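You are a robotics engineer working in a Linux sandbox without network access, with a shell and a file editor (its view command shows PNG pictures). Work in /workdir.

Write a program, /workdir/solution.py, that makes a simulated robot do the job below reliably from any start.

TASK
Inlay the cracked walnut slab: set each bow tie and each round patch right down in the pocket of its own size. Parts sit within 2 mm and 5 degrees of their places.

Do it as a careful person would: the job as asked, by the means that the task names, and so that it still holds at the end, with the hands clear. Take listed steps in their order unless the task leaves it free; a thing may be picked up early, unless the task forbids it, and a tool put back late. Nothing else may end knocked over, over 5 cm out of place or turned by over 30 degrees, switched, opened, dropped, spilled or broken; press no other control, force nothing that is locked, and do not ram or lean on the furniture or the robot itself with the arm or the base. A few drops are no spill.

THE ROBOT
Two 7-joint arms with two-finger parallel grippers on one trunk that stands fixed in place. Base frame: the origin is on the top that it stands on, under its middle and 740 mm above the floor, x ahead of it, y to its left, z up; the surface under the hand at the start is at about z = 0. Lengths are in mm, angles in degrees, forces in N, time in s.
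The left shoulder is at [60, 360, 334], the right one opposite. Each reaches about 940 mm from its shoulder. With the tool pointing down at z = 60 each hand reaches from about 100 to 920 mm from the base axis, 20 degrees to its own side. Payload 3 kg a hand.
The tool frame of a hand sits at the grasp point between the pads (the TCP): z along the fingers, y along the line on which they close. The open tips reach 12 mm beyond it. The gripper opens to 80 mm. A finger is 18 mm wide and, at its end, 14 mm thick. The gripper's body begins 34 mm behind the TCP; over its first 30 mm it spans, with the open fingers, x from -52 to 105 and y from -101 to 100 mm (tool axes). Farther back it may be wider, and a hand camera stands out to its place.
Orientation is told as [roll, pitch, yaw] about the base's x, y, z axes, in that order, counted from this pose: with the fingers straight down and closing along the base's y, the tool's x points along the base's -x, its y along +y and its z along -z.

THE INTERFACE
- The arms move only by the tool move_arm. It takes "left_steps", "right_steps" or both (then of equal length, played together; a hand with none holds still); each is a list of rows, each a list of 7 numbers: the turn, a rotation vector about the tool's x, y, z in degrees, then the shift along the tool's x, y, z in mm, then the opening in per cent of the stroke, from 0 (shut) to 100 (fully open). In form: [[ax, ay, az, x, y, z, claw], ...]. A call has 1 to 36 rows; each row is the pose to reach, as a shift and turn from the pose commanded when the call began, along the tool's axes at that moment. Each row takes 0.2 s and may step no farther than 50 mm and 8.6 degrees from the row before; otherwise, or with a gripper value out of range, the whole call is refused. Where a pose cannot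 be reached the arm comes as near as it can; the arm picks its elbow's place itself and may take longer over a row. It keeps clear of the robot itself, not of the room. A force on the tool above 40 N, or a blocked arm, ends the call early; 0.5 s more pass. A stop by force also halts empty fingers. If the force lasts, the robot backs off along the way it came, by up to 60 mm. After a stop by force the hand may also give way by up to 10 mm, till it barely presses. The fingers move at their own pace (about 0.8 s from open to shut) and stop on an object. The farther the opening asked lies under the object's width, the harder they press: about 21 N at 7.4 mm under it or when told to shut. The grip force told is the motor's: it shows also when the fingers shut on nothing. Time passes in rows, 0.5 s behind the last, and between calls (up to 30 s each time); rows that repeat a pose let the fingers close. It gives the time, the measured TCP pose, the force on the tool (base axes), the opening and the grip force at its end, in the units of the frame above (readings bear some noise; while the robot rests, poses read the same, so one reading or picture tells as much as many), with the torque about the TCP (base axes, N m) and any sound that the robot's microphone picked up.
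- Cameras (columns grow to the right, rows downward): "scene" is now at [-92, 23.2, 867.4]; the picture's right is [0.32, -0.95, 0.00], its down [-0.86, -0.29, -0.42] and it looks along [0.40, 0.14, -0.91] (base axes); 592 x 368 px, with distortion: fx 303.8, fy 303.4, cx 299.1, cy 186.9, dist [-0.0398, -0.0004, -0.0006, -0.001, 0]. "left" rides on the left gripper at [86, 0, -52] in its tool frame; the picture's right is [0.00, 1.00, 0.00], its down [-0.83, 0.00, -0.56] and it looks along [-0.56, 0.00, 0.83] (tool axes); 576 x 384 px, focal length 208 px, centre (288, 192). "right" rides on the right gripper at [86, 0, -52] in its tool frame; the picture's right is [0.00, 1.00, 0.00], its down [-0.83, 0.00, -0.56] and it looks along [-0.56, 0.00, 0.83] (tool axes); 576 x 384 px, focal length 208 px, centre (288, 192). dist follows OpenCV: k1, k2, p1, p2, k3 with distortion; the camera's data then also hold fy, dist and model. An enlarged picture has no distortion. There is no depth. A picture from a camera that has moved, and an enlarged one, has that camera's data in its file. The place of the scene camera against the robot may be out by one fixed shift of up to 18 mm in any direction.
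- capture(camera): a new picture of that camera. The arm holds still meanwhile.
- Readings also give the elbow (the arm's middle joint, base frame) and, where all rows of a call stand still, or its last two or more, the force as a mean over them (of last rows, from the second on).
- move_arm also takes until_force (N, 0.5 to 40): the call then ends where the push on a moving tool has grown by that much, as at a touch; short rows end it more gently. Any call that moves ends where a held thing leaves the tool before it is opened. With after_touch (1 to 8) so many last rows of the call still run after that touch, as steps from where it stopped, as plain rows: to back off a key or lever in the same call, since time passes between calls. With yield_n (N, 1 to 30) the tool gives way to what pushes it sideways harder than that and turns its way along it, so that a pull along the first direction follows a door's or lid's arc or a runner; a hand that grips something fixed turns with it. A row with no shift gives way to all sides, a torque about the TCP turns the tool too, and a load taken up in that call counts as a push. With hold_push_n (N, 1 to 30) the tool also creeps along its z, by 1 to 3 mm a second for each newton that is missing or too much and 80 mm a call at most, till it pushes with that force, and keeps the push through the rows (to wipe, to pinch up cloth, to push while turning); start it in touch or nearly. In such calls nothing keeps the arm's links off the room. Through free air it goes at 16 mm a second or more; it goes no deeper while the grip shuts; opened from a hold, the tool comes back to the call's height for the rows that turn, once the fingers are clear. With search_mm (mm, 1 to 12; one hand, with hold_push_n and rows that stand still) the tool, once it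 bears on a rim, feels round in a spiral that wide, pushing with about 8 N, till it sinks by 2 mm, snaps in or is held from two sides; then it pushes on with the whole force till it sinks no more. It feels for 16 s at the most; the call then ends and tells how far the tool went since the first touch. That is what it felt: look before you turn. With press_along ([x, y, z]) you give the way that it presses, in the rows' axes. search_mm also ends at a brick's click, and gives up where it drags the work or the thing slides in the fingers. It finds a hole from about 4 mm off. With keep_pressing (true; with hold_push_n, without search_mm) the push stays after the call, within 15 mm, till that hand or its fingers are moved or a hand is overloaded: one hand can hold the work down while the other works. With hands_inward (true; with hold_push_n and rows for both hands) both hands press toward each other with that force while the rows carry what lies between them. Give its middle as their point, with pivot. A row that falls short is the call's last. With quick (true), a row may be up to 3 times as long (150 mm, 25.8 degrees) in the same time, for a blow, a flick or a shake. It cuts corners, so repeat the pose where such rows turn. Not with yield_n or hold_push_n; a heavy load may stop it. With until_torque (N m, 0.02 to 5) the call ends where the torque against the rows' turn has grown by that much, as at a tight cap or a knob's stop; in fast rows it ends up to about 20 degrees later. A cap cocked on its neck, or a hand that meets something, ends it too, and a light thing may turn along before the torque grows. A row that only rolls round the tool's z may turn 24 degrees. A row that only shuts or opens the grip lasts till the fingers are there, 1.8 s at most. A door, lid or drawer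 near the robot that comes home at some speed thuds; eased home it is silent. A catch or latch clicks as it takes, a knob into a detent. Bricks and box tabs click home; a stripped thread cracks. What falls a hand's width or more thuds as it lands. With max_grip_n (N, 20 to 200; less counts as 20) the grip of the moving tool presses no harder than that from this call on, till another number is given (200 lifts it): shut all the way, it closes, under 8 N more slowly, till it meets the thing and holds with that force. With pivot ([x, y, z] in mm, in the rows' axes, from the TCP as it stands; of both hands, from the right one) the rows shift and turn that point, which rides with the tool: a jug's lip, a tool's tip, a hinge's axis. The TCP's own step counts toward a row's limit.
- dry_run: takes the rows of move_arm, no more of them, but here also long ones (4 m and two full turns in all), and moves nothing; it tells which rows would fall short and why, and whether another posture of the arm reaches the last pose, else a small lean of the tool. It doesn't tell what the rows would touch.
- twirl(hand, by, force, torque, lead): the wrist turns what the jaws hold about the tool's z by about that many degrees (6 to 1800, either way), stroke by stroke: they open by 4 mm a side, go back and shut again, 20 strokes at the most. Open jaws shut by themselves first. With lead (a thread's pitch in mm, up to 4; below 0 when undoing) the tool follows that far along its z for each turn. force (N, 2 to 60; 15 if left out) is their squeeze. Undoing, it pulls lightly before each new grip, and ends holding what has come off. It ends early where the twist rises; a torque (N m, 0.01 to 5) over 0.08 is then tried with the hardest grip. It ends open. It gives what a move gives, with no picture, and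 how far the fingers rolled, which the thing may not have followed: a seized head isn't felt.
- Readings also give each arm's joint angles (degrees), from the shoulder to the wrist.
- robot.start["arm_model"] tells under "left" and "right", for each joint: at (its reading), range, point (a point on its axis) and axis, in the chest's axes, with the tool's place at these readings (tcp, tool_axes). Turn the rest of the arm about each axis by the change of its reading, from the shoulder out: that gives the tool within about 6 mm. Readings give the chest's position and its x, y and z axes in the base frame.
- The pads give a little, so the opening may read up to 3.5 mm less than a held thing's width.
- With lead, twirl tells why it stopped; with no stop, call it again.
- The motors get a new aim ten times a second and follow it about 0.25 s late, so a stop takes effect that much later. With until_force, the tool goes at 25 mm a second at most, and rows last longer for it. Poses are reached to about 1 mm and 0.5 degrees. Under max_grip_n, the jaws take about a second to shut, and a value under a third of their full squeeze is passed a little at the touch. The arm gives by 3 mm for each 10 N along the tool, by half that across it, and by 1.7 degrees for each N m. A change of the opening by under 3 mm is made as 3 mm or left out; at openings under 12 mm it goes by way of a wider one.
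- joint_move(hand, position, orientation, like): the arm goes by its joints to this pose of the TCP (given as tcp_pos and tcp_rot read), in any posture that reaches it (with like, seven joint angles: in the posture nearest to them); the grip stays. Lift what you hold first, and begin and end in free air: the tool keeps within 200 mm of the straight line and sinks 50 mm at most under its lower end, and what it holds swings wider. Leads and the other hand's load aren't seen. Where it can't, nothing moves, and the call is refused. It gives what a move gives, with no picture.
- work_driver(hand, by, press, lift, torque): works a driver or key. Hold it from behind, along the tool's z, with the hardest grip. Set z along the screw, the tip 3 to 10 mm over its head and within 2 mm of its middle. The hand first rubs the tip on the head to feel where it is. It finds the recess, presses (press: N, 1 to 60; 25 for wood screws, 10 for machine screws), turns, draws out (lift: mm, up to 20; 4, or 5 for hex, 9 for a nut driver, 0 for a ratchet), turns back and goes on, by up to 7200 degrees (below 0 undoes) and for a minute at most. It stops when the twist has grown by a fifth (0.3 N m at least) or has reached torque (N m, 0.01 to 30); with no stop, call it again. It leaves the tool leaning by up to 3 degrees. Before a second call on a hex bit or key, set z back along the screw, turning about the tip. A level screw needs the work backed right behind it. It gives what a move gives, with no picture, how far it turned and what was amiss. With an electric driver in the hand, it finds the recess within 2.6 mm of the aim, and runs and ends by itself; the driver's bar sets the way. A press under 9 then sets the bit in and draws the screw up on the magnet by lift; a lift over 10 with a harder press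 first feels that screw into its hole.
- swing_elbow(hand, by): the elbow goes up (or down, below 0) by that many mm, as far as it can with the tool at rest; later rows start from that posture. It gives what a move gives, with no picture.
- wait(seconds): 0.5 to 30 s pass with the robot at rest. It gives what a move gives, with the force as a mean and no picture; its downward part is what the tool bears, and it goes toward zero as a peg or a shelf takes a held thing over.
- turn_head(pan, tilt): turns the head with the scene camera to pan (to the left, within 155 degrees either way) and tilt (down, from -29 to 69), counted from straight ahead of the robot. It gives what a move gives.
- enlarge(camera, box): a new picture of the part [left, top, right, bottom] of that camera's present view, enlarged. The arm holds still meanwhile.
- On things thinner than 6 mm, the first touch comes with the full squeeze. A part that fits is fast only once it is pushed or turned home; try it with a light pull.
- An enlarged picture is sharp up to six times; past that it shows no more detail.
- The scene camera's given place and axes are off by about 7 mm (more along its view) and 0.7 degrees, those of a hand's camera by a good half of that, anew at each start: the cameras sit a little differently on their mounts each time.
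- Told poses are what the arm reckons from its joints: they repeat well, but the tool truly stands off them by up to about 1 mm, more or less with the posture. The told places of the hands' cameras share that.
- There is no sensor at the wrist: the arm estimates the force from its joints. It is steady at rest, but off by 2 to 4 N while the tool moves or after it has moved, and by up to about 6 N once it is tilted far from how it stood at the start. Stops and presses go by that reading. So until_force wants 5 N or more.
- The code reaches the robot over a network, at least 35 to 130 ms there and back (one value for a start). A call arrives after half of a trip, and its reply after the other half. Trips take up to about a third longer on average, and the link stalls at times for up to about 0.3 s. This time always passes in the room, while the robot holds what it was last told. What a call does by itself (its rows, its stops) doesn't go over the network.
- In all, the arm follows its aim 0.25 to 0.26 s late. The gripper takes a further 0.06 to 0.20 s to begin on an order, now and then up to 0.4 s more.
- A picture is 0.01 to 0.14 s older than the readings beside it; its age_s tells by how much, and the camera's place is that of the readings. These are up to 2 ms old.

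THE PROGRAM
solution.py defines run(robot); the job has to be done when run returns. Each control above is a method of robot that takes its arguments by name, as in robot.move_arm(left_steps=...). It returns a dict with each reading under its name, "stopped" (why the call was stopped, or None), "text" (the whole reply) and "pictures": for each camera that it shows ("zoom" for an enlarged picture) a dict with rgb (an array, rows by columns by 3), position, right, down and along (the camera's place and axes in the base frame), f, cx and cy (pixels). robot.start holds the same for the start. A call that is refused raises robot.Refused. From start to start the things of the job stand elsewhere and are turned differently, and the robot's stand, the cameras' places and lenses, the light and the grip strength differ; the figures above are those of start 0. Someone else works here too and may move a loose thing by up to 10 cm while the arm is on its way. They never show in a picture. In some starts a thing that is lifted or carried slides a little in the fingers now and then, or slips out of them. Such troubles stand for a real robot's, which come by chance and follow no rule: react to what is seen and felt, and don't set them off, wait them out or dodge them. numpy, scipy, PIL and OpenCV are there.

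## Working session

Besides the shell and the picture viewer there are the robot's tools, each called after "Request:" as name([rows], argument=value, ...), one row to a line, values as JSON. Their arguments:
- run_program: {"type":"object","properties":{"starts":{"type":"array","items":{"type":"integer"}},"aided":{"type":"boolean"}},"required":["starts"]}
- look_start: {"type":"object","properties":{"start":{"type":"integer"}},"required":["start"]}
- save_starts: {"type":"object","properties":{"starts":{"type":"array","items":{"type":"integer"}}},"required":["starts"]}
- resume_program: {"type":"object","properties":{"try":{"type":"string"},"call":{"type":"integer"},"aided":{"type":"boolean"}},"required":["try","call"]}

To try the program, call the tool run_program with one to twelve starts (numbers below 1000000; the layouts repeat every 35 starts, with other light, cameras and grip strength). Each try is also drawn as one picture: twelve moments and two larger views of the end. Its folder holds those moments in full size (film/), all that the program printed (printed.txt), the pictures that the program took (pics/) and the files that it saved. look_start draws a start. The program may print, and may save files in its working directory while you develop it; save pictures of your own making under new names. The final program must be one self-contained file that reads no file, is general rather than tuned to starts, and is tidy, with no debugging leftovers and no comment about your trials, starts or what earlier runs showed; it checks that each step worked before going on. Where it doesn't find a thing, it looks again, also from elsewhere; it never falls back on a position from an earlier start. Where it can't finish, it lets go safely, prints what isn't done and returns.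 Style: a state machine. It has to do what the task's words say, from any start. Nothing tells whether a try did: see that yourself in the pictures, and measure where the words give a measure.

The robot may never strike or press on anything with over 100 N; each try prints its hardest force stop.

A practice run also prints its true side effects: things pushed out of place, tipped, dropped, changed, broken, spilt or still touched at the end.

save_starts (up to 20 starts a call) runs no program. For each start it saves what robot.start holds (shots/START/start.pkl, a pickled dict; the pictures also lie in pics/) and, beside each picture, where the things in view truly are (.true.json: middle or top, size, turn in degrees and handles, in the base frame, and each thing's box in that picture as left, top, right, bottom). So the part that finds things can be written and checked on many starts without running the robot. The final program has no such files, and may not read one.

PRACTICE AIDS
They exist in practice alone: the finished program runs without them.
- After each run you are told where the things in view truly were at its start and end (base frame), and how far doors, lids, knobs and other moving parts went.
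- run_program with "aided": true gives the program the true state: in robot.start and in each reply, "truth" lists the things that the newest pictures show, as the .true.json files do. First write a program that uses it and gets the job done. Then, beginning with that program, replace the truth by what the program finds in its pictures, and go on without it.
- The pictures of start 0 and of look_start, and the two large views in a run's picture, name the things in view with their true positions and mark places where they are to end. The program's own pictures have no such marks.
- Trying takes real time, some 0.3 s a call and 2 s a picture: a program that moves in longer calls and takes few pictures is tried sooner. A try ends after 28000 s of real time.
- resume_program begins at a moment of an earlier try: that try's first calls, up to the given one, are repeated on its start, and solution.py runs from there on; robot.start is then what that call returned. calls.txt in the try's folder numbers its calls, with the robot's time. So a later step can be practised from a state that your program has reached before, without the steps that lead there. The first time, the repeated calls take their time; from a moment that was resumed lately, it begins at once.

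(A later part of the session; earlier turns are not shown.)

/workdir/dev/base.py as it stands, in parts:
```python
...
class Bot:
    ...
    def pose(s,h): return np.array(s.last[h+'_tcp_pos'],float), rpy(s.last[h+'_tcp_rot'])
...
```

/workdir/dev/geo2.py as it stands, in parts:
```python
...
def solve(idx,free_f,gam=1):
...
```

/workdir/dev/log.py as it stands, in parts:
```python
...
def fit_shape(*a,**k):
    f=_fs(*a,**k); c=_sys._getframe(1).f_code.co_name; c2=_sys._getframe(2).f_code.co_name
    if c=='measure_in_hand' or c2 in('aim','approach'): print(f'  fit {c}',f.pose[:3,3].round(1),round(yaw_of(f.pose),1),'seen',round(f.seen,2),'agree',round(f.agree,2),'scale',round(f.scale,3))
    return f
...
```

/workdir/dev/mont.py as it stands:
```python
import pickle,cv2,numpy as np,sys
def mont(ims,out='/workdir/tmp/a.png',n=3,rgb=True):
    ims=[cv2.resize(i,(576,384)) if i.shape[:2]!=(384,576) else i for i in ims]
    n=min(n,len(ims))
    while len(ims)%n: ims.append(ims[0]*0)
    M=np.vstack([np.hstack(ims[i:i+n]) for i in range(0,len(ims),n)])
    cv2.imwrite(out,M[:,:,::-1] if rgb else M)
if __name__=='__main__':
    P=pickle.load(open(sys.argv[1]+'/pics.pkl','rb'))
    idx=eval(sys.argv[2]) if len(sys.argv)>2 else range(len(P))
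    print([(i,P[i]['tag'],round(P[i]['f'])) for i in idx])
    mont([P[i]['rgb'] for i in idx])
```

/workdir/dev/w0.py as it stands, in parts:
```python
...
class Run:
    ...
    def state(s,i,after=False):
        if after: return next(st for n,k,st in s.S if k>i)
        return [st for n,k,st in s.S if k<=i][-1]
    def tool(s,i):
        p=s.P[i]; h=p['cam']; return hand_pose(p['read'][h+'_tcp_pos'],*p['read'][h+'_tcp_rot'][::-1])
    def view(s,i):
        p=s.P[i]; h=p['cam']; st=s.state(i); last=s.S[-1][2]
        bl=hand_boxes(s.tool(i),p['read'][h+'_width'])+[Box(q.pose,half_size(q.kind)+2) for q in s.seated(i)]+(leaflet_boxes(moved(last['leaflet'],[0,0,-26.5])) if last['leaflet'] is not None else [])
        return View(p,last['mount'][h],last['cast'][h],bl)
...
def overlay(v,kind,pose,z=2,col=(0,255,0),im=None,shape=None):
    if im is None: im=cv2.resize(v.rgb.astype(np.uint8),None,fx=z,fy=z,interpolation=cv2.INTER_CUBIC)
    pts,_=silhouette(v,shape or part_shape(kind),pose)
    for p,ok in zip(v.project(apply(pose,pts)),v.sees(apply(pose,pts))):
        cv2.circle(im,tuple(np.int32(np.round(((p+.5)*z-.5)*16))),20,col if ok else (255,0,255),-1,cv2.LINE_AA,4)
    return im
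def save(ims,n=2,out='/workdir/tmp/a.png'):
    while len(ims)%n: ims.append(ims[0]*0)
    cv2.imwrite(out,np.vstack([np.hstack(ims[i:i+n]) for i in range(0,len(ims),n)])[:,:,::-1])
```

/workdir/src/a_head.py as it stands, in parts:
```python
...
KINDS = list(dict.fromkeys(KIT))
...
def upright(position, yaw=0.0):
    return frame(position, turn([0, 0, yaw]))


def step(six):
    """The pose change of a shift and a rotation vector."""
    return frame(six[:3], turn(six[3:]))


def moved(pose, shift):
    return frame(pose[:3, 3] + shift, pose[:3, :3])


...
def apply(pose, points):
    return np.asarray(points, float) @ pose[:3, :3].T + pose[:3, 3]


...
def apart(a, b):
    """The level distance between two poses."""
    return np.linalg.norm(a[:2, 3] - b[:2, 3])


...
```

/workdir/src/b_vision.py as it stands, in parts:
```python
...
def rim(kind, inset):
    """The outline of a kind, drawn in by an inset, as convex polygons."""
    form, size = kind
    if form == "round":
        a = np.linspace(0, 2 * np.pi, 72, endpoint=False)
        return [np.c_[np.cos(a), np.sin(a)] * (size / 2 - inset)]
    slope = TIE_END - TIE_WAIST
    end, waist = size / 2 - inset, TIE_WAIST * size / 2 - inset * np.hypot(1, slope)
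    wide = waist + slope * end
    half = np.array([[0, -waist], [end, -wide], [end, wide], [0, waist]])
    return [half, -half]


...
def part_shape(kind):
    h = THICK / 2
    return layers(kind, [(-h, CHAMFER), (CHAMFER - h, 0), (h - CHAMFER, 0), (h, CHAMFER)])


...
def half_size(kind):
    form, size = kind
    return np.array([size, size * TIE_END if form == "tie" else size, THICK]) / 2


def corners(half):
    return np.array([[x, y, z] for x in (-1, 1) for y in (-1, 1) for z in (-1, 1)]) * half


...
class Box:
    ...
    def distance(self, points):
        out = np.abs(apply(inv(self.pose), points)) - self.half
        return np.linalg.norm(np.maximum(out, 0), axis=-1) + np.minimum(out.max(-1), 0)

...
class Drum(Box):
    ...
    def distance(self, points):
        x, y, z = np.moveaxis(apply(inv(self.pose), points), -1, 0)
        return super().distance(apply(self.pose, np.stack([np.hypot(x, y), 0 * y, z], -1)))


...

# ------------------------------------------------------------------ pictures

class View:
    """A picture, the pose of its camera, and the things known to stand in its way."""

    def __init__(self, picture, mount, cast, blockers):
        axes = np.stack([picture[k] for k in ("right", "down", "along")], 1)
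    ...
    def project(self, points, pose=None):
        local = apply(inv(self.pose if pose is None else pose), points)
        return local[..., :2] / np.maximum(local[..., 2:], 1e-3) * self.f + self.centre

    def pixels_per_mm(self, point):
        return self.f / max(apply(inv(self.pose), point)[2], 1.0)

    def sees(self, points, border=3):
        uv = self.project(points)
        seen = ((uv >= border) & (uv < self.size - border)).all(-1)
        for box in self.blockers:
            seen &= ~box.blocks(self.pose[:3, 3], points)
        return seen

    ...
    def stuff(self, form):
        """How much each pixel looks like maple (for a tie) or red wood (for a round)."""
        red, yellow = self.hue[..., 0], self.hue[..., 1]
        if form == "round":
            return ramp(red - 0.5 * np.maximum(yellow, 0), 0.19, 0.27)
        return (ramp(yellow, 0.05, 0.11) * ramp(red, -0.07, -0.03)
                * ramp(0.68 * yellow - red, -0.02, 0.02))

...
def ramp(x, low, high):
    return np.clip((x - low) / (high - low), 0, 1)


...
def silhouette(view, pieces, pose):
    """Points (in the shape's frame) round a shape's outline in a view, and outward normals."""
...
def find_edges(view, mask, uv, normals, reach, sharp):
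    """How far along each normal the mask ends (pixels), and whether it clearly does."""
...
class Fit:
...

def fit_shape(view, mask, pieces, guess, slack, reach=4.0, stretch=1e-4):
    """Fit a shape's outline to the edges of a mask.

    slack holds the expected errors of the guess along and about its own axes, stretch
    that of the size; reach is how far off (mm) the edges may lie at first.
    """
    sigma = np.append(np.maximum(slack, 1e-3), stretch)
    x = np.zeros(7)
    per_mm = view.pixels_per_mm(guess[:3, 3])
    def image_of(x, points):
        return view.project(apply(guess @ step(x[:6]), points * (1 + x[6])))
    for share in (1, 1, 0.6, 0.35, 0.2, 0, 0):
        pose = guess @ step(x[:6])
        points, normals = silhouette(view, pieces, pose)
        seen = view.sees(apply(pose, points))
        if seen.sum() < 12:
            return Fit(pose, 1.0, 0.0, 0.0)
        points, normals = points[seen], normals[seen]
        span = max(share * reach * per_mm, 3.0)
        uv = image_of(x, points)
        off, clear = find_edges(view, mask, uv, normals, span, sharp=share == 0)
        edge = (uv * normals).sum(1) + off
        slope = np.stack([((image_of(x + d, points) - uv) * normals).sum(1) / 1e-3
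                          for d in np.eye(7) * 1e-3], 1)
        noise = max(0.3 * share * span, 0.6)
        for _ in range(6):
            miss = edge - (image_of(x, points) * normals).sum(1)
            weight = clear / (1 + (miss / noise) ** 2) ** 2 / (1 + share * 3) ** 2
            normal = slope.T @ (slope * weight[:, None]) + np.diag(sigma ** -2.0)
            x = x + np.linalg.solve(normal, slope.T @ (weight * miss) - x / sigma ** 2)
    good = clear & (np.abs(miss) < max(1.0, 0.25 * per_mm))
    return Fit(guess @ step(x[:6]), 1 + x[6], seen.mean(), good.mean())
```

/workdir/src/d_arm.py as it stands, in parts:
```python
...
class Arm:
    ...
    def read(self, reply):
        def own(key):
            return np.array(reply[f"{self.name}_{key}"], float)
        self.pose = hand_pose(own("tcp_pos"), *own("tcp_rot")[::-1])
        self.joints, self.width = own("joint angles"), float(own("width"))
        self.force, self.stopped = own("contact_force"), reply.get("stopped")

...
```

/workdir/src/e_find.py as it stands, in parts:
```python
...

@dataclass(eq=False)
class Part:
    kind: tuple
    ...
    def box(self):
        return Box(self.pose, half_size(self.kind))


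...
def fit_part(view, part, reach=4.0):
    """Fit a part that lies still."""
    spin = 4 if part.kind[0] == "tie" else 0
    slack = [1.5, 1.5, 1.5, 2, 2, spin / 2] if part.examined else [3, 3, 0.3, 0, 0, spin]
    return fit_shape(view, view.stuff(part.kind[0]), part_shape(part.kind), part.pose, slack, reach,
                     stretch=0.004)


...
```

View /workdir/tmp/a.png

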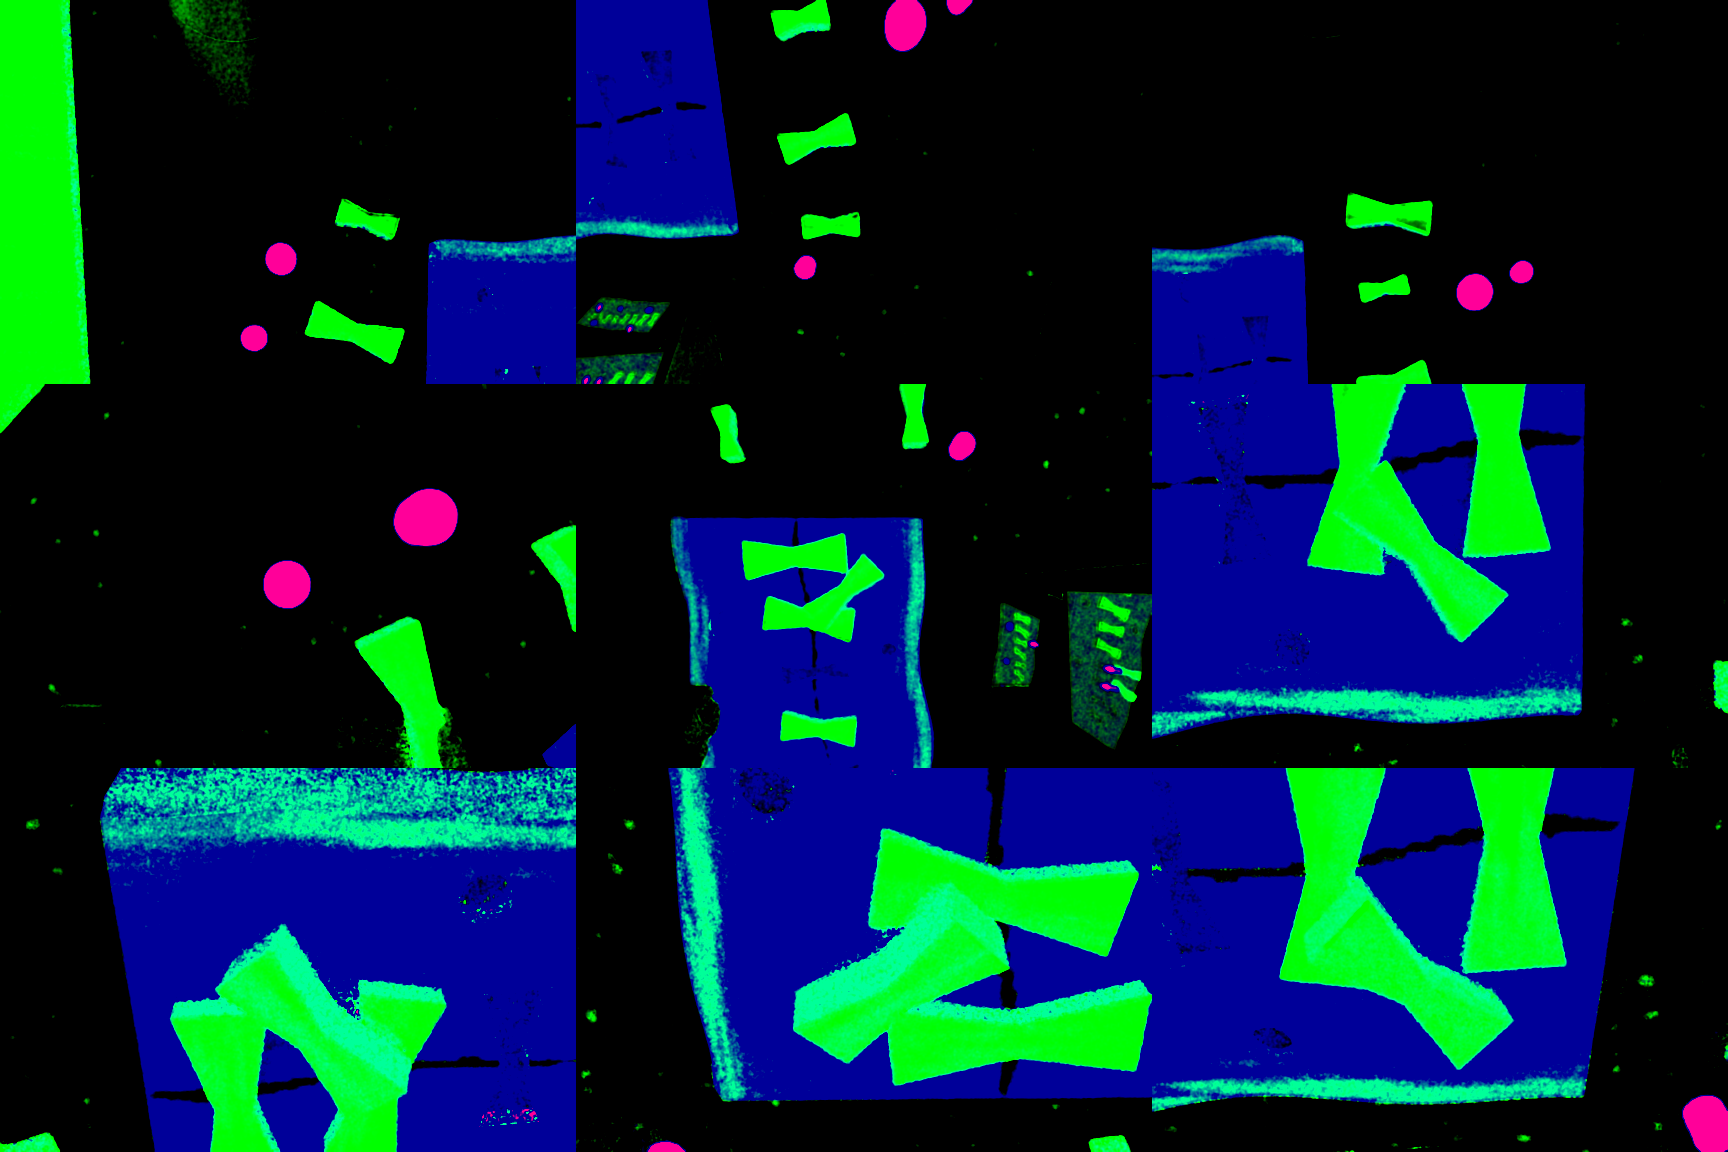

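```bash
cd /workdir; cat > dev/w3.py <<'EOF'
exec(open('/workdir/dev/w0.py').read())
R=Run('017_start26'); v=R.view(19)
for kind,xy in ((('round',30),(249,-334)),(('round',25),(331.5,-363.5))):
    for k in [k for k in KINDS if k[0]=='round']:
        f=fit_part(v,Part(k,upright([*xy,10.5]))); print(kind,k,round(f.agree,2),f.pose[:3,3].round(1))
    f=fit_part(v,Part(kind,upright([*xy,10.5])))
    pts,n=silhouette(v,part_shape(kind),f.pose); uv=v.project(apply(f.pose,pts)); m=v.stuff('round')
    off,clear=find_edges(v,m,uv,n,3.0,True); print(clear.mean(),off[::5].round(1)); off,clear=find_edges(v,m,uv,n,3.0,False); print(off[::5])
    for k in (0,30,60): print([ (v.rgb[int(round(p[1])),int(round(p[0]))].astype(int).tolist(), round(float(m[int(round(p[1])),int(round(p[0]))]),1)) for p in uv[k]+n[k]*np.arange(-4,6,1)[:,None]])
print(v.rgb.shape,v.pixels_per_mm(f.pose[:3,3]))
EOF
python3 dev/w3.py; cat dev/v0.py | head -40; ls runs/007_start11 runs/006_start0
```

```text
('round', 30) ('round', 35) 0.3 [ 251.1 -335.9   10.5]
('round', 30) ('round', 30) 0.68 [ 249.2 -333.6   10.5]
('round', 30) ('round', 25) 0.49 [ 248.8 -335.4   10.5]
('round', 30) ('round', 20) 0.32 [ 250.8 -337.2   10.5]
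0.9333333333333333 [-0.3 -0.8 -1.7 -2.  -2.1 -2.  -1.9 -1.1 -0.7 -0.7 -0.8 -0.7 -0.5  0.4
  0.2 -0.4 -0.5 -0.2]
[1.  0.5 0.  0.  0.  0.  0.  0.5 0.5 0.5 0.5 0.5 0.5 1.  0.5 1.  0.5 1. ]
[([190, 97, 73], 1.0), ([189, 97, 73], 1.0), ([189, 103, 79], 1.0), ([155, 86, 65], 1.0), ([96, 57, 45], 1.0), ([68, 54, 49], 0.4), ([61, 57, 55], 0.0), ([59, 57, 57], 0.0), ([61, 61, 58], 0.0), ([63, 65, 62], 0.0)]
[([181, 96, 73], 1.0), ([181, 99, 79], 1.0), ([129, 62, 45], 1.0), ([62, 31, 21], 1.0), ([71, 60, 54], 0.0), ([71, 66, 63], 0.0), ([62, 62, 61], 0.0), ([65, 66, 63], 0.0), ([68, 68, 67], 0.0), ([70, 70, 68], 0.0)]
[([169, 86, 68], 1.0), ([169, 85, 66], 1.0), ([169, 85, 66], 1.0), ([166, 91, 75], 1.0), ([114, 74, 64], 1.0), ([91, 74, 69], 0.2), ([79, 78, 75], 0.0), ([79, 79, 77], 0.0), ([76, 78, 76], 0.0), ([80, 81, 79], 0.0)]
('round', 25) ('round', 35) 0.0 [ 331.3 -363.5   10.5]
('round', 25) ('round', 30) 0.28 [ 328.4 -362.7   10.5]
('round', 25) ('round', 25) 0.58 [ 331.2 -363.    10.5]
('round', 25) ('round', 20) 0.49 [ 330.5 -364.7   10.5]
0.9111111111111111 [-1.7 -1.  -0.1 -0.4 -0.   0.  -0.2  0.2  0.1 -0.4 -0.8 -1.  -1.1 -1.5
 -2.1 -2.  -2.  -2.1]
[0.  0.5 1.  1.5 1.5 1.  1.  1.  0.5 1.  0.5 0.5 0.  0.  0.  0.  0.  0. ]
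[([197, 102, 73], 1.0), ([174, 89, 63], 1.0), ([125, 63, 45], 1.0), ([79, 47, 35], 1.0), ([68, 58, 52], 0.0), ([63, 62, 60], 0.0), ([64, 64, 62], 0.0), ([65, 65, 63], 0.0), ([68, 66, 64], 0.0), ([67, 66, 65], 0.0)]
[([164, 86, 66], 1.0), ([165, 86, 65], 1.0), ([167, 89, 69], 1.0), ([150, 85, 69], 1.0), ([85, 42, 34], 1.0), ([85, 42, 34], 1.0), ([79, 68, 65], 0.0), ([74, 73, 71], 0.0), ([70, 70, 70], 0.0), ([72, 73, 70], 0.0)]
[([190, 99, 71], 1.0), ([191, 103, 77], 1.0), ([167, 90, 67], 1.0), ([141, 78, 60], 1.0), ([98, 60, 50], 1.0), ([77, 72, 67], 0.0), ([74, 74, 72], 0.0), ([74, 74, 73], 0.0), ([74, 74, 73], 0.0), ([75, 74, 73], 0.0)]
(384, 576, 3) 0.9249236188786124
import pickle,time,sys,glob
sys.path.insert(0,'/workdir/dev')
for f in sorted(glob.glob('/workdir/src/[a-e]_*.py')): exec(compile(open(f).read(),f,'exec'))
from mont import mont
def draw(im,view,pieces,pose,c=(0,255,0)):
    pts,_=silhouette(view,pieces,pose); X=apply(pose,pts); s=view.sees(X)
    for u,k in zip(view.project(X),s): cv2.circle(im,tuple(int(round(v)) for v in u),0 if k else 1,c if k else (255,0,255),-1)
def mkview(p,mount=np.eye(4),cast=(0,0)):
    h=p['cam']; r=p['read']; T=hand_pose(r[h+'_tcp_pos'],*r[h+'_tcp_rot'][::-1])
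    v=View(p,mount,cast,hand_boxes(T,r[h+'_width'])); v.tool=T; return v
runs/006_start0:
calls.txt
film
film.png
pics
pics.pkl
printed.txt
solution.py
truth.pkl

runs/007_start11:
calls.txt
film
film.png
pics
pics.pkl
printed.txt
solution.py
truth.pkl
```

```bash
cd /workdir; cat > dev/mkset.py <<'EOF'
# builds tmp/set.pkl: cases (group, run, pic index, kind, guess pose) from dev runs
exec(open('/workdir/dev/w0.py').read())
import re,json,os
def truth(s):
    T={}
    L=[t for f in glob.glob(f'/workdir/shots/{s%35}/pics/*.true.json') for t in json.load(open(f))['things']]
    for f in glob.glob(f'/workdir/runs/00[67]_start{s%35}/truth.pkl'): L+=pickle.load(open(f,'rb'))
    for t in L: T[(t['name'],tuple(t['centre']))]=t
    return [Part(('tie' if 'tie' in t['name'] else 'round',int(round(t['size'][0]))),upright([*t['centre'][:2],10.5],t['yaw'])) for t in T.values() if 'bow tie' in t['name'] or 'round red' in t['name']]
C=[]
for d in sorted(os.listdir('/workdir/runs')):
    if not os.path.exists(f'/workdir/runs/{d}/state.pkl') or int(d[:3])<13 or int(d[:3]) in (14,15,16): continue
    R=Run(d); s=int(d.split('start')[1]); T=truth(s); st=None; pic=None; nsurv=0; kind=None; done=set()
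    for l in open(f'/workdir/runs/{d}/log.txt'):
        m=re.match(r"== (\w+) (\(.*\))?",l)
        if m: st=m[1]; kind=m[2] and eval(m[2]); nsurv+=st=='SURVEY'
        m=re.match(r'#\d+ enlarge \w+ pic(\d+)',l)
        if m:
            pic=int(m[1])
            if st=='SURVEY' and nsurv==1:
                v=R.view(pic)
                for p in T:
                    if v.sees(apply(p.pose,corners(p.box.half)),8).all() and p.box.distance(v.pose[:3,3])<520: C.append(('survey',d,pic,p.kind,p.pose))
        m=re.match(r'  fit (\w+) \[(.*)\] (\S+) seen',l)
        if m and pic not in done:
            done.add(pic); xyz=[float(x) for x in m[2].split()]
            if m[1]=='fit_part' and xyz[2]<12: C.append(('approach',d,pic,kind,upright(xyz[:2]+[10.5],float(m[3]))))
            if m[1]=='measure_in_hand':
                H=R.state(pic,True)['in_hand']
                if H is None: H=R.state(pic)['in_hand']
                if H is not None and R.P[pic]['read'][R.P[pic]['cam']+'_width']>3: C.append(('hand_'+st,d,pic,kind,R.tool(pic)@H))
pickle.dump(C,open('/workdir/tmp/set.pkl','wb'))
from collections import Counter; print(Counter(c[0] for c in C))
EOF
python3 dev/mkset.py
cat > dev/evalset.py <<'EOF'
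exec(open('/workdir/dev/w0.py').read())
if len(sys.argv)>1 and sys.argv[1]!='-': exec(open(sys.argv[1]).read())
C=pickle.load(open('/workdir/tmp/set.pkl','rb')); RR={}; out={}; rng=np.random.default_rng(0); last=None
for g,d,i,kind,pose in C:
    if d not in RR: RR={d:Run(d)}
    if last!=(d,i): v=RR[d].view(i); last=(d,i)
    guess=moved(pose,np.r_[rng.uniform(-2,2,2),0])
    if g.startswith('hand'): f=fit_shape(v,v.stuff(kind[0]),part_shape(kind),guess,[3,2,3,3,6,3 if kind[0]=='tie' else 0],4)
    else: f=fit_part(v,Part(kind,guess),6 if g=='approach' else 4)
    wrong=max([fit_part(v,Part(k,guess)).agree for k in KINDS if k[0]==kind[0] and k!=kind and abs(k[1]-kind[1])<=12]) if g=='survey' else 0
    out.setdefault((g,kind[0]),[]).append((round(f.agree,2),round(f.agree-wrong,2),round(apart(f.pose,pose),1),d[2:],i,kind[1]))
for k,L in sorted(out.items()):
    a=np.array([x[:3] for x in L]); print(k,len(L),'agree',np.percentile(a[:,0],[0,10,50]).round(2),'margin',np.percentile(a[:,1],[0,10,50]).round(2),'dist',np.percentile(a[:,2],[50,90,100]).round(1))
    print('    ',[(float(x[0]),float(x[1]))+x[3:] for x in sorted(L,key=lambda x:x[1])[:4]])
EOF
time python3 dev/evalset.py
```

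```text
Counter({'survey': 67, 'approach': 67, 'hand_PICK': 61, 'hand_AIM': 48, 'hand_SET_DOWN': 6})
('approach', 'round') 22 agree [0.77 0.99 1.  ] margin [0.77 0.99 1.  ] dist [0.  0.1 0.4]
     [(0.77, 0.77, '7_start3', 79, 20), (0.98, 0.98, '7_start4', 106, 20), (0.99, 0.99, '3_start4', 82, 25), (0.99, 0.99, '7_start3', 67, 35)]
('approach', 'tie') 45 agree [0.38 0.58 0.83] margin [0.38 0.58 0.83] dist [0.  0.1 0.3]
     [(0.38, 0.38, '7_start3', 41, 60), (0.46, 0.46, '7_start3', 54, 60), (0.47, 0.47, '7_start3', 94, 60), (0.47, 0.47, '7_start3', 106, 60)]
('hand_AIM', 'round') 20 agree [0.62 0.81 0.9 ] margin [0.62 0.81 0.9 ] dist [0.  0.  2.6]
     [(0.62, 0.62, '7_start4', 82, 25), (0.81, 0.81, '7_start3', 69, 35), (0.81, 0.81, '7_start3', 77, 25), (0.83, 0.83, '7_start26', 132, 30)]
('hand_AIM', 'tie') 28 agree [0.73 0.75 0.89] margin [0.73 0.75 0.89] dist [0.  0.  0.7]
     [(0.73, 0.73, '3_start4', 40, 72), (0.73, 0.73, '7_start4', 45, 60), (0.75, 0.75, '7_start4', 41, 72), (0.75, 0.75, '7_start4', 66, 48)]
('hand_PICK', 'round') 24 agree [0.77 0.79 0.87] margin [0.77 0.79 0.87] dist [0. 0. 0.]
     [(0.77, 0.77, '3_start4', 67, 35), (0.78, 0.78, '7_start3', 76, 25), (0.79, 0.79, '7_start26', 127, 35), (0.8, 0.8, '7_start3', 84, 20)]
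('hand_PICK', 'tie') 37 agree [0.14 0.75 0.89] margin [0.14 0.75 0.89] dist [0.  0.  1.3]
     [(0.14, 0.14, '7_start3', 48, 60), (0.56, 0.56, '7_start3', 27, 84), (0.62, 0.62, '3_start4', 48, 60), (0.74, 0.74, '7_start3', 30, 84)]
('hand_SET_DOWN', 'round') 1 agree [0.84 0.84 0.84] margin [0.84 0.84 0.84] dist [0.7 0.7 0.7]
     [(0.84, 0.84, '7_start4', 83, 25)]
('hand_SET_DOWN', 'tie') 5 agree [0.25 0.34 0.79] margin [0.25 0.34 0.79] dist [1.2 2.1 2.3]
     [(0.25, 0.25, '7_start3', 28, 84), (0.47, 0.47, '3_start4', 49, 60), (0.79, 0.79, '7_start4', 59, 60), (0.82, 0.82, '7_start26', 40, 84)]
('survey', 'round') 24 agree [0.52 0.6  0.78] margin [0.09 0.16 0.4 ] dist [1.3 1.7 4.4]
     [(0.59, 0.09, '7_start26', 19, 25), (0.52, 0.1, '7_start26', 19, 30), (0.64, 0.14, '7_start3', 21, 25), (0.7, 0.19, '3_start4', 21, 30)]
('survey', 'tie') 43 agree [0.61 0.77 0.85] margin [0.12 0.35 0.49] dist [1.3 2.2 5.5]
     [(0.61, 0.12, '7_start3', 18, 72), (0.81, 0.27, '7_start3', 21, 96), (0.71, 0.29, '7_start26', 21, 84), (0.81, 0.29, '7_start26', 21, 48)]
real	0m5.493s
user	0m5.396s
sys	0m0.284s
```

```bash
cd /workdir; cat > tmp/var1.py <<'EOF'
import os
PW,BL,SG,G0,G1,TOL,TOLMM=[float(x) for x in os.environ.get('V','0.5 0.8 1.5 0.1 0.2 1.3 0.4').split()]
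_stuff=View.stuff
def stuff(self,form):
    m=_stuff(self,form)
    if G1==0: return m
    hue=self.hue[...,0 if form=='round' else 1]
    chroma=m*hue*np.exp(self.light+(self.hue[...,0] if form=='round' else 0))
    return m*ramp(chroma/max(cv2.blur(chroma,(7,7)).max(),1e-3),G0,G1)
View.stuff=stuff
def find_edges(view, mask, uv, normals, reach, sharp):
    steps = np.arange(-reach - 6, reach + 6.1, 0.5)
    lines = np.float32(uv[:, None] + normals[:, None] * steps[:, None])
    def along(image):
        return cv2.remap(image, lines[..., 0], lines[..., 1], cv2.INTER_LINEAR, borderMode=cv2.BORDER_REPLICATE)
    fall = -gaussian_filter1d(along(np.float32(mask)), 3.0, axis=1, order=1) * 7.5
    fall[:, np.abs(steps) > reach] = 0
    at = (fall * (1 - 0.4 * np.abs(steps) / reach)).argmax(1)
    rows = np.arange(len(uv))
    clear = fall[rows, at] > 0.3
    if not sharp or PW<0:
        return steps[at]-BL, clear
    x=along(view.rgb)+4; x=np.log(x) if PW==0 else x**PW
    change = np.linalg.norm(gaussian_filter1d(x, 1.6, axis=1, order=1), axis=-1)
    a,b,c=change[:,:-2],change[:,1:-1],change[:,2:]
    near=np.exp(-0.5*((steps[1:-1]-steps[at,None]+BL)/SG)**2)
    at=(b*near*((b>=a)&(b>=c))).argmax(1)
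    a,b,c=a[rows,at],b[rows,at],c[rows,at]
    return steps[at+1] + 0.25 * (c - a) / np.maximum(2 * b - a - c, 1e-6), clear
import inspect
src=open('/workdir/src/b_vision.py').read(); src=src[src.index('def fit_shape'):]
src=src.replace('max(1.0, 0.25 * per_mm)','max(TOL, TOLMM * per_mm)').replace('per_mm, 3.0)','per_mm, 3.0, 0.8*per_mm)').replace('span, 0.6)','span, 0.6, 0.25*per_mm)')
exec(src)
EOF
for V in "1 0 1.5 0 0 1.0 0.25" "1 0.8 1.5 0.1 0.2 1.3 0.4" "0.5 0.8 1.5 0.1 0.2 1.3 0.4" "0 0.8 1.5 0.1 0.2 1.3 0.4" "-1 0.7 1.5 0.1 0.2 1.3 0.4" "-1 0.5 1.5 0.15 0.3 1.3 0.4" "0 0.8 1.5 0 0 1.3 0.4" "0 0.8 1.0 0.1 0.2 1.0 0.4"; do echo "V=$V"; V="$V" python3 dev/evalset.py tmp/var1.py | grep -v "^   " | grep -v SET_DOWN | cut -c1-100; done
```

```text
V=1 0 1.5 0 0 1.0 0.25
('approach', 'round') 22 agree [0.99 0.99 1.  ] margin [0.99 0.99 1.  ] dist [0.  0.1 0.2]
('approach', 'tie') 45 agree [0.68 0.83 0.96] margin [0.68 0.83 0.96] dist [0.  0.4 1. ]
('hand_AIM', 'round') 20 agree [0.65 0.82 0.94] margin [0.65 0.82 0.94] dist [0.  0.1 2.6]
('hand_AIM', 'tie') 28 agree [0.79 0.82 0.93] margin [0.79 0.82 0.93] dist [0.  0.  0.7]
('hand_PICK', 'round') 24 agree [0.79 0.81 0.91] margin [0.79 0.81 0.91] dist [0.  0.1 0.1]
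('hand_PICK', 'tie') 37 agree [0.2  0.81 0.95] margin [0.2  0.81 0.95] dist [0.  0.  0.9]
('survey', 'round') 24 agree [0.52 0.63 0.81] margin [0.08 0.15 0.42] dist [1.3 1.7 4.4]
('survey', 'tie') 43 agree [0.54 0.83 0.97] margin [0.3  0.36 0.51] dist [1.3 2.4 5.5]
V=1 0.8 1.5 0.1 0.2 1.3 0.4
('approach', 'round') 22 agree [0.98 0.99 1.  ] margin [0.98 0.99 1.  ] dist [0.  0.1 0.2]
('approach', 'tie') 45 agree [0.91 0.98 0.99] margin [0.91 0.98 0.99] dist [0.  0.4 1.5]
('hand_AIM', 'round') 20 agree [0.6  0.87 0.94] margin [0.6  0.87 0.94] dist [0.1 0.1 2.7]
('hand_AIM', 'tie') 28 agree [0.76 0.82 0.97] margin [0.76 0.82 0.97] dist [0.  0.  1.2]
('hand_PICK', 'round') 24 agree [0.79 0.84 0.92] margin [0.79 0.84 0.92] dist [0.1 0.1 0.2]
('hand_PICK', 'tie') 37 agree [0.3  0.92 0.99] margin [0.3  0.92 0.99] dist [0.  0.1 2.4]
('survey', 'round') 24 agree [0.57 0.67 0.82] margin [0.04 0.12 0.3 ] dist [1.4 1.7 4.4]
('survey', 'tie') 43 agree [0.69 0.82 0.95] margin [0.01 0.26 0.47] dist [1.3 2.3 5.5]
V=0.5 0.8 1.5 0.1 0.2 1.3 0.4
('approach', 'round') 22 agree [0.96 0.99 1.  ] margin [0.96 0.99 1.  ] dist [0.1 0.1 0.2]
('approach', 'tie') 45 agree [0.72 0.99 1.  ] margin [0.72 0.99 1.  ] dist [0.  0.4 1.4]
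('hand_AIM', 'round') 20 agree [0.6  0.87 0.94] margin [0.6  0.87 0.94] dist [0.1 0.2 2.8]
('hand_AIM', 'tie') 28 agree [0.77 0.81 0.96] margin [0.77 0.81 0.96] dist [0.  0.1 1.2]
('hand_PICK', 'round') 24 agree [0.79 0.84 0.93] margin [0.79 0.84 0.93] dist [0.1 0.2 0.2]
('hand_PICK', 'tie') 37 agree [0.3  0.94 0.99] margin [0.3  0.94 0.99] dist [0.1 0.1 2. ]
('survey', 'round') 24 agree [0.58 0.69 0.85] margin [0.06 0.17 0.39] dist [1.3 1.8 4.4]
('survey', 'tie') 43 agree [0.71 0.85 0.97] margin [0.07 0.35 0.52] dist [1.2 2.4 5.6]
V=0 0.8 1.5 0.1 0.2 1.3 0.4
('approach', 'round') 22 agree [0.94 0.99 1.  ] margin [0.94 0.99 1.  ] dist [0.1 0.1 0.2]
('approach', 'tie') 45 agree [0.68 0.99 1.  ] margin [0.68 0.99 1.  ] dist [0.1 0.3 1.3]
('hand_AIM', 'round') 20 agree [0.61 0.89 0.96] margin [0.61 0.89 0.96] dist [0.2 0.3 2.9]
('hand_AIM', 'tie') 28 agree [0.77 0.81 0.96] margin [0.77 0.81 0.96] dist [0.1 0.2 1.2]
('hand_PICK', 'round') 24 agree [0.82 0.85 0.94] margin [0.82 0.85 0.94] dist [0.2 0.3 0.4]
('hand_PICK', 'tie') 37 agree [0.3  0.94 0.99] margin [0.3  0.94 0.99] dist [0.1 0.1 2. ]
('survey', 'round') 24 agree [0.59 0.73 0.88] margin [0.08 0.2  0.44] dist [1.2 1.9 4.4]
('survey', 'tie') 43 agree [0.69 0.89 0.98] margin [0.11 0.38 0.54] dist [1.3 2.4 5.6]
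V=-1 0.7 1.5 0.1 0.2 1.3 0.4
('approach', 'round') 22 agree [1. 1. 1.] margin [1. 1. 1.] dist [0.1 0.2 0.3]
('approach', 'tie') 45 agree [0.67 0.81 0.99] margin [0.67 0.81 0.99] dist [0.2 0.4 1.4]
('hand_AIM', 'round') 20 agree [0.63 0.92 0.96] margin [0.63 0.92 0.96] dist [0.8 1.3 3.4]
('hand_AIM', 'tie') 28 agree [0.68 0.83 0.98] margin [0.68 0.83 0.98] dist [0.6 1.  1.5]
('hand_PICK', 'round') 24 agree [0.83 0.91 0.95] margin [0.83 0.91 0.95] dist [0.5 0.9 1.4]
('hand_PICK', 'tie') 37 agree [0.34 0.92 0.99] margin [0.34 0.92 0.99] dist [0.2 0.5 3. ]
('survey', 'round') 24 agree [0.96 1.   1.  ] margin [0.47 0.49 0.55] dist [1.2 1.8 4.1]
('survey', 'tie') 43 agree [0.73 0.82 0.99] margin [0.13 0.25 0.42] dist [1.3 2.5 5.6]
V=-1 0.5 1.5 0.15 0.3 1.3 0.4
('approach', 'round') 22 agree [0.98 1.   1.  ] margin [0.98 1.   1.  ] dist [0.2 0.4 0.4]
('approach', 'tie') 45 agree [0.81 0.92 1.  ] margin [0.81 0.92 1.  ] dist [0.2 0.5 2. ]
('hand_AIM', 'round') 20 agree [0.56 0.84 0.92] margin [0.56 0.84 0.92] dist [0.7 1.2 3.7]
('hand_AIM', 'tie') 28 agree [0.71 0.82 0.99] margin [0.71 0.82 0.99] dist [0.4 1.  1.4]
('hand_PICK', 'round') 24 agree [0.86 0.88 0.94] margin [0.86 0.88 0.94] dist [0.6 1.  1.4]
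('hand_PICK', 'tie') 37 agree [0.36 0.93 0.99] margin [0.36 0.93 0.99] dist [0.2 0.5 3.7]
('survey', 'round') 24 agree [0.81 0.9  1.  ] margin [0.38 0.44 0.57] dist [1.2 1.9 4.2]
('survey', 'tie') 43 agree [0.51 0.94 1.  ] margin [-0.08  0.31  0.43] dist [1.3 2.6 5.6]
V=0 0.8 1.5 0 0 1.3 0.4
('approach', 'round') 22 agree [0.97 1.   1.  ] margin [0.97 1.   1.  ] dist [0.1 0.1 0.1]
('approach', 'tie') 45 agree [0.68 0.71 0.96] margin [0.68 0.71 0.96] dist [0.1 0.3 1.1]
('hand_AIM', 'round') 20 agree [0.67 0.89 0.96] margin [0.67 0.89 0.96] dist [0.2 0.3 2.8]
('hand_AIM', 'tie') 28 agree [0.8  0.87 0.94] margin [0.8  0.87 0.94] dist [0.1 0.2 0.7]
('hand_PICK', 'round') 24 agree [0.82 0.86 0.96] margin [0.82 0.86 0.96] dist [0.1 0.3 0.4]
('hand_PICK', 'tie') 37 agree [0.27 0.89 0.97] margin [0.27 0.89 0.97] dist [0.1 0.1 1.7]
('survey', 'round') 24 agree [0.7  0.73 0.9 ] margin [0.17 0.21 0.46] dist [1.2 1.7 4.4]
('survey', 'tie') 43 agree [0.77 0.92 0.99] margin [0.14 0.45 0.55] dist [1.2 2.4 5.6]
V=0 0.8 1.0 0.1 0.2 1.0 0.4
('approach', 'round') 22 agree [0.91 0.96 1.  ] margin [0.91 0.96 1.  ] dist [0.1 0.1 0.2]
('approach', 'tie') 45 agree [0.68 0.98 1.  ] margin [0.68 0.98 1.  ] dist [0.1 0.3 1.3]
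('hand_AIM', 'round') 20 agree [0.62 0.87 0.96] margin [0.62 0.87 0.96] dist [0.2 0.3 2.9]
('hand_AIM', 'tie') 28 agree [0.78 0.82 0.97] margin [0.78 0.82 0.97] dist [0.1 0.2 1.2]
('hand_PICK', 'round') 24 agree [0.81 0.86 0.92] margin [0.81 0.86 0.92] dist [0.2 0.3 0.4]
('hand_PICK', 'tie') 37 agree [0.31 0.92 0.99] margin [0.31 0.92 0.99] dist [0.1 0.1 2.5]
('survey', 'round') 24 agree [0.57 0.71 0.86] margin [0.1  0.21 0.47] dist [1.3 1.9 4.4]
('survey', 'tie') 43 agree [0.73 0.87 0.97] margin [0.22 0.39 0.52] dist [1.2 2.4 5.5]
```

```bash
cd /workdir; python3 - <<'EOF'
p='src/b_vision.py'; s=open(p).read()
a=s.index('def find_edges'); b=s.index('@dataclass\nclass Fit')
s=s[:a]+'''def find_edges(view, mask, uv, normals, reach):
    """Where along each normal (pixels) a mask ends, where the picture's own edge lies next to
    that, and whether the mask clearly ends at all."""
    steps = np.arange(-reach - 6, reach + 6.1, 0.5)
    lines = np.float32(uv[:, None] + normals[:, None] * steps[:, None])

    def along(image):
        return cv2.remap(image, lines[..., 0], lines[..., 1], cv2.INTER_LINEAR,
                         borderMode=cv2.BORDER_REPLICATE)
    fall = -gaussian_filter1d(along(np.float32(mask)), 3.0, axis=1, order=1) * 7.5
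    fall[:, np.abs(steps) > reach] = 0
    at = (fall * (1 - 0.4 * np.abs(steps) / reach)).argmax(1)
    rows = np.arange(len(uv))
    rough, clear = steps[at] - BLEED, fall[rows, at] > 0.3
    change = np.linalg.norm(gaussian_filter1d(along(view.rgb), 1.6, axis=1, order=1), axis=-1)
    a, b, c = change[:, :-2], change[:, 1:-1], change[:, 2:]
    at = (b * (b >= a) * (b >= c) * np.exp(-((steps[1:-1] - rough[:, None]) / 2.1) ** 2)).argmax(1)
    a, b, c = a[rows, at], b[rows, at], c[rows, at]
    return rough, steps[at + 1] + np.clip(0.25 * (c - a) / (2 * b - a - c + 1e-6), -1, 1), clear


'''+s[b:]
a=s.index("        span = max(share * reach * per_mm, 3.0)")
s=s[:a]+'''        span = max(share * reach * per_mm, 0.8 * per_mm, 3.0)
        uv = image_of(x, points)
        rough, fine, clear = find_edges(view, mask, uv, normals, span)
        slope = np.stack([((image_of(x + d, points) - uv) * normals).sum(1) / 1e-3
                          for d in np.eye(7) * 1e-3], 1)
        noise = max(0.3 * share * span, 0.25 * per_mm, 0.6)
        for _ in range(6):
            gone = ((image_of(x, points) - uv) * normals).sum(1)
            finer = (share == 0) & (np.abs(fine - gone) < np.abs(rough - gone) + noise)
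            miss = np.where(finer, fine, rough) - gone
            weight = clear / (1 + (miss / noise) ** 2) ** 2 / (1 + share * 3) ** 2
            normal = slope.T @ (slope * weight[:, None]) + np.diag(sigma ** -2.0)
            x = x + np.linalg.solve(normal, slope.T @ (weight * miss) - x / sigma ** 2)
    good = clear & (np.abs(miss) < max(1.1, 0.4 * per_mm))
    return Fit(guess @ step(x[:6]), 1 + x[6], seen.mean(), good.mean())

'''
s=s.replace('''# ------------------------------------------------------------------ pictures

''','''# ------------------------------------------------------------------ pictures

BLEED = 0.7  # how many pixels a colour spreads past its edge


''')
s=s.replace('''        if form == "round":
            return ramp(red - 0.5 * np.maximum(yellow, 0), 0.19, 0.27)
        return (ramp(yellow, 0.05, 0.11) * ramp(red, -0.07, -0.03)
                * ramp(0.68 * yellow - red, -0.02, 0.02))
''','''        if form == "round":
            return ramp(red - 0.5 * np.maximum(yellow, 0), 0.19, 0.27)
        maple = (ramp(yellow, 0.05, 0.11) * ramp(red, -0.07, -0.03)
                 * ramp(0.68 * yellow - red, -0.02, 0.02))
        strength = maple * yellow * np.exp(self.light)  # weak where maple only tints a shadow
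        return maple * ramp(strength / (cv2.blur(strength, (7, 7)).max() + 1e-3), 0.1, 0.2)
''')
open(p,'w').write(s)
p='src/e_find.py'; s=open(p).read()
s=s.replace("else [3, 3, 0.3, 0, 0, spin]\n    return fit_shape(view, view.stuff","else [3, 3, 0.6, 0, 0, spin]\n    return fit_shape(view, view.stuff")
open(p,'w').write(s)
EOF
cat >> dev/evalset.py <<'EOF'
if len(sys.argv)>2:
    W=sorted([(x[1] if k[0]=='survey' else x[0]-.45,k,x) for k,L in out.items() for x in L])[:12]; ims=[]
    for _,k,x in W:
        g,d,i,kind,pose=next(c for c in C if c[0]==k[0] and c[1][2:]==x[3] and c[2]==x[4] and c[3][1]==x[5]); v=Run(d).view(i)
        f=fit_shape(v,v.stuff(kind[0]),part_shape(kind),pose,[3,2,3,3,6,3],4) if g.startswith('hand') else fit_part(v,Part(kind,pose),5)
        uv=v.project(apply(f.pose,corners(half_size(kind)+4))); c=uv.mean(0); h=np.ptp(uv,axis=0).max()/2; z=int(np.ceil(140/h))
        im=overlay(v,kind,f.pose,z); m=cv2.resize(np.uint8(np.dstack([v.stuff(kind[0])]*3)*255),None,fx=z,fy=z)
        cr=lambda im:cv2.resize(cv2.getRectSubPix(im,(int(2*h*z),)*2,tuple(map(float,c*z))),(280,280))
        im=np.hstack([cr(im),cr(m)]); cv2.putText(im,f'{g} {x[3]} {i} {x[0]} {x[1]}',(3,15),0,.5,(255,255,0)); ims.append(im)
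    save(ims,3)
EOF
python3 dev/evalset.py - show
```

```text
('approach', 'round') 22 agree [1. 1. 1.] margin [1. 1. 1.] dist [0.1 0.3 0.5]
     [(1.0, 1.0, '3_start4', 58, 35), (1.0, 1.0, '3_start4', 66, 35), (1.0, 1.0, '3_start4', 70, 30), (1.0, 1.0, '3_start4', 74, 25)]
('approach', 'tie') 45 agree [0.99 0.99 1.  ] margin [0.99 0.99 1.  ] dist [0.2 0.5 1.1]
     [(0.99, 0.99, '3_start4', 22, 96), (0.99, 0.99, '7_start26', 35, 84), (0.99, 0.99, '7_start26', 49, 72), (0.99, 0.99, '7_start26', 110, 60)]
('hand_AIM', 'round') 20 agree [0.71 0.87 0.97] margin [0.71 0.87 0.97] dist [0.  0.2 3.1]
     [(0.71, 0.71, '7_start4', 82, 25), (0.84, 0.84, '7_start3', 77, 25), (0.87, 0.87, '7_start3', 69, 35), (0.89, 0.89, '7_start4', 78, 30)]
('hand_AIM', 'tie') 28 agree [0.8  0.85 0.99] margin [0.8  0.85 0.99] dist [0.  0.1 1.2]
     [(0.8, 0.8, '7_start4', 41, 72), (0.82, 0.82, '3_start4', 40, 72), (0.83, 0.83, '7_start4', 45, 60), (0.86, 0.86, '7_start4', 66, 48)]
('hand_PICK', 'round') 24 agree [0.8  0.85 0.96] margin [0.8  0.85 0.96] dist [0.  0.1 0.1]
     [(0.8, 0.8, '3_start4', 67, 35), (0.83, 0.83, '7_start3', 76, 25), (0.84, 0.84, '7_start26', 127, 35), (0.87, 0.87, '7_start3', 68, 35)]
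('hand_PICK', 'tie') 37 agree [0.31 0.93 0.99] margin [0.31 0.93 0.99] dist [0.  0.1 2.3]
     [(0.31, 0.31, '7_start3', 48, 60), (0.91, 0.91, '3_start4', 35, 72), (0.91, 0.91, '3_start4', 48, 60), (0.93, 0.93, '7_start26', 111, 60)]
('hand_SET_DOWN', 'round') 1 agree [0.97 0.97 0.97] margin [0.97 0.97 0.97] dist [0.7 0.7 0.7]
     [(0.97, 0.97, '7_start4', 83, 25)]
('hand_SET_DOWN', 'tie') 5 agree [0.69 0.78 0.95] margin [0.69 0.78 0.95] dist [2.1 2.5 2.7]
     [(0.69, 0.69, '3_start4', 49, 60), (0.91, 0.91, '7_start3', 28, 84), (0.95, 0.95, '7_start26', 40, 84), (0.96, 0.96, '7_start4', 28, 84)]
('survey', 'round') 24 agree [0.93 0.98 1.  ] margin [0.46 0.47 0.55] dist [1.3 1.7 4.4]
     [(0.98, 0.46, '3_start4', 21, 30), (1.0, 0.46, '7_start3', 19, 35), (0.99, 0.47, '7_start26', 19, 25), (1.0, 0.47, '7_start3', 21, 30)]
('survey', 'tie') 43 agree [0.95 0.97 1.  ] margin [0.35 0.42 0.47] dist [1.2 2.1 5.5]
     [(0.96, 0.35, '7_start26', 18, 96), (0.95, 0.38, '7_start26', 21, 84), (0.95, 0.39, '7_start26', 19, 60), (0.99, 0.42, '3_start4', 19, 84)]
```

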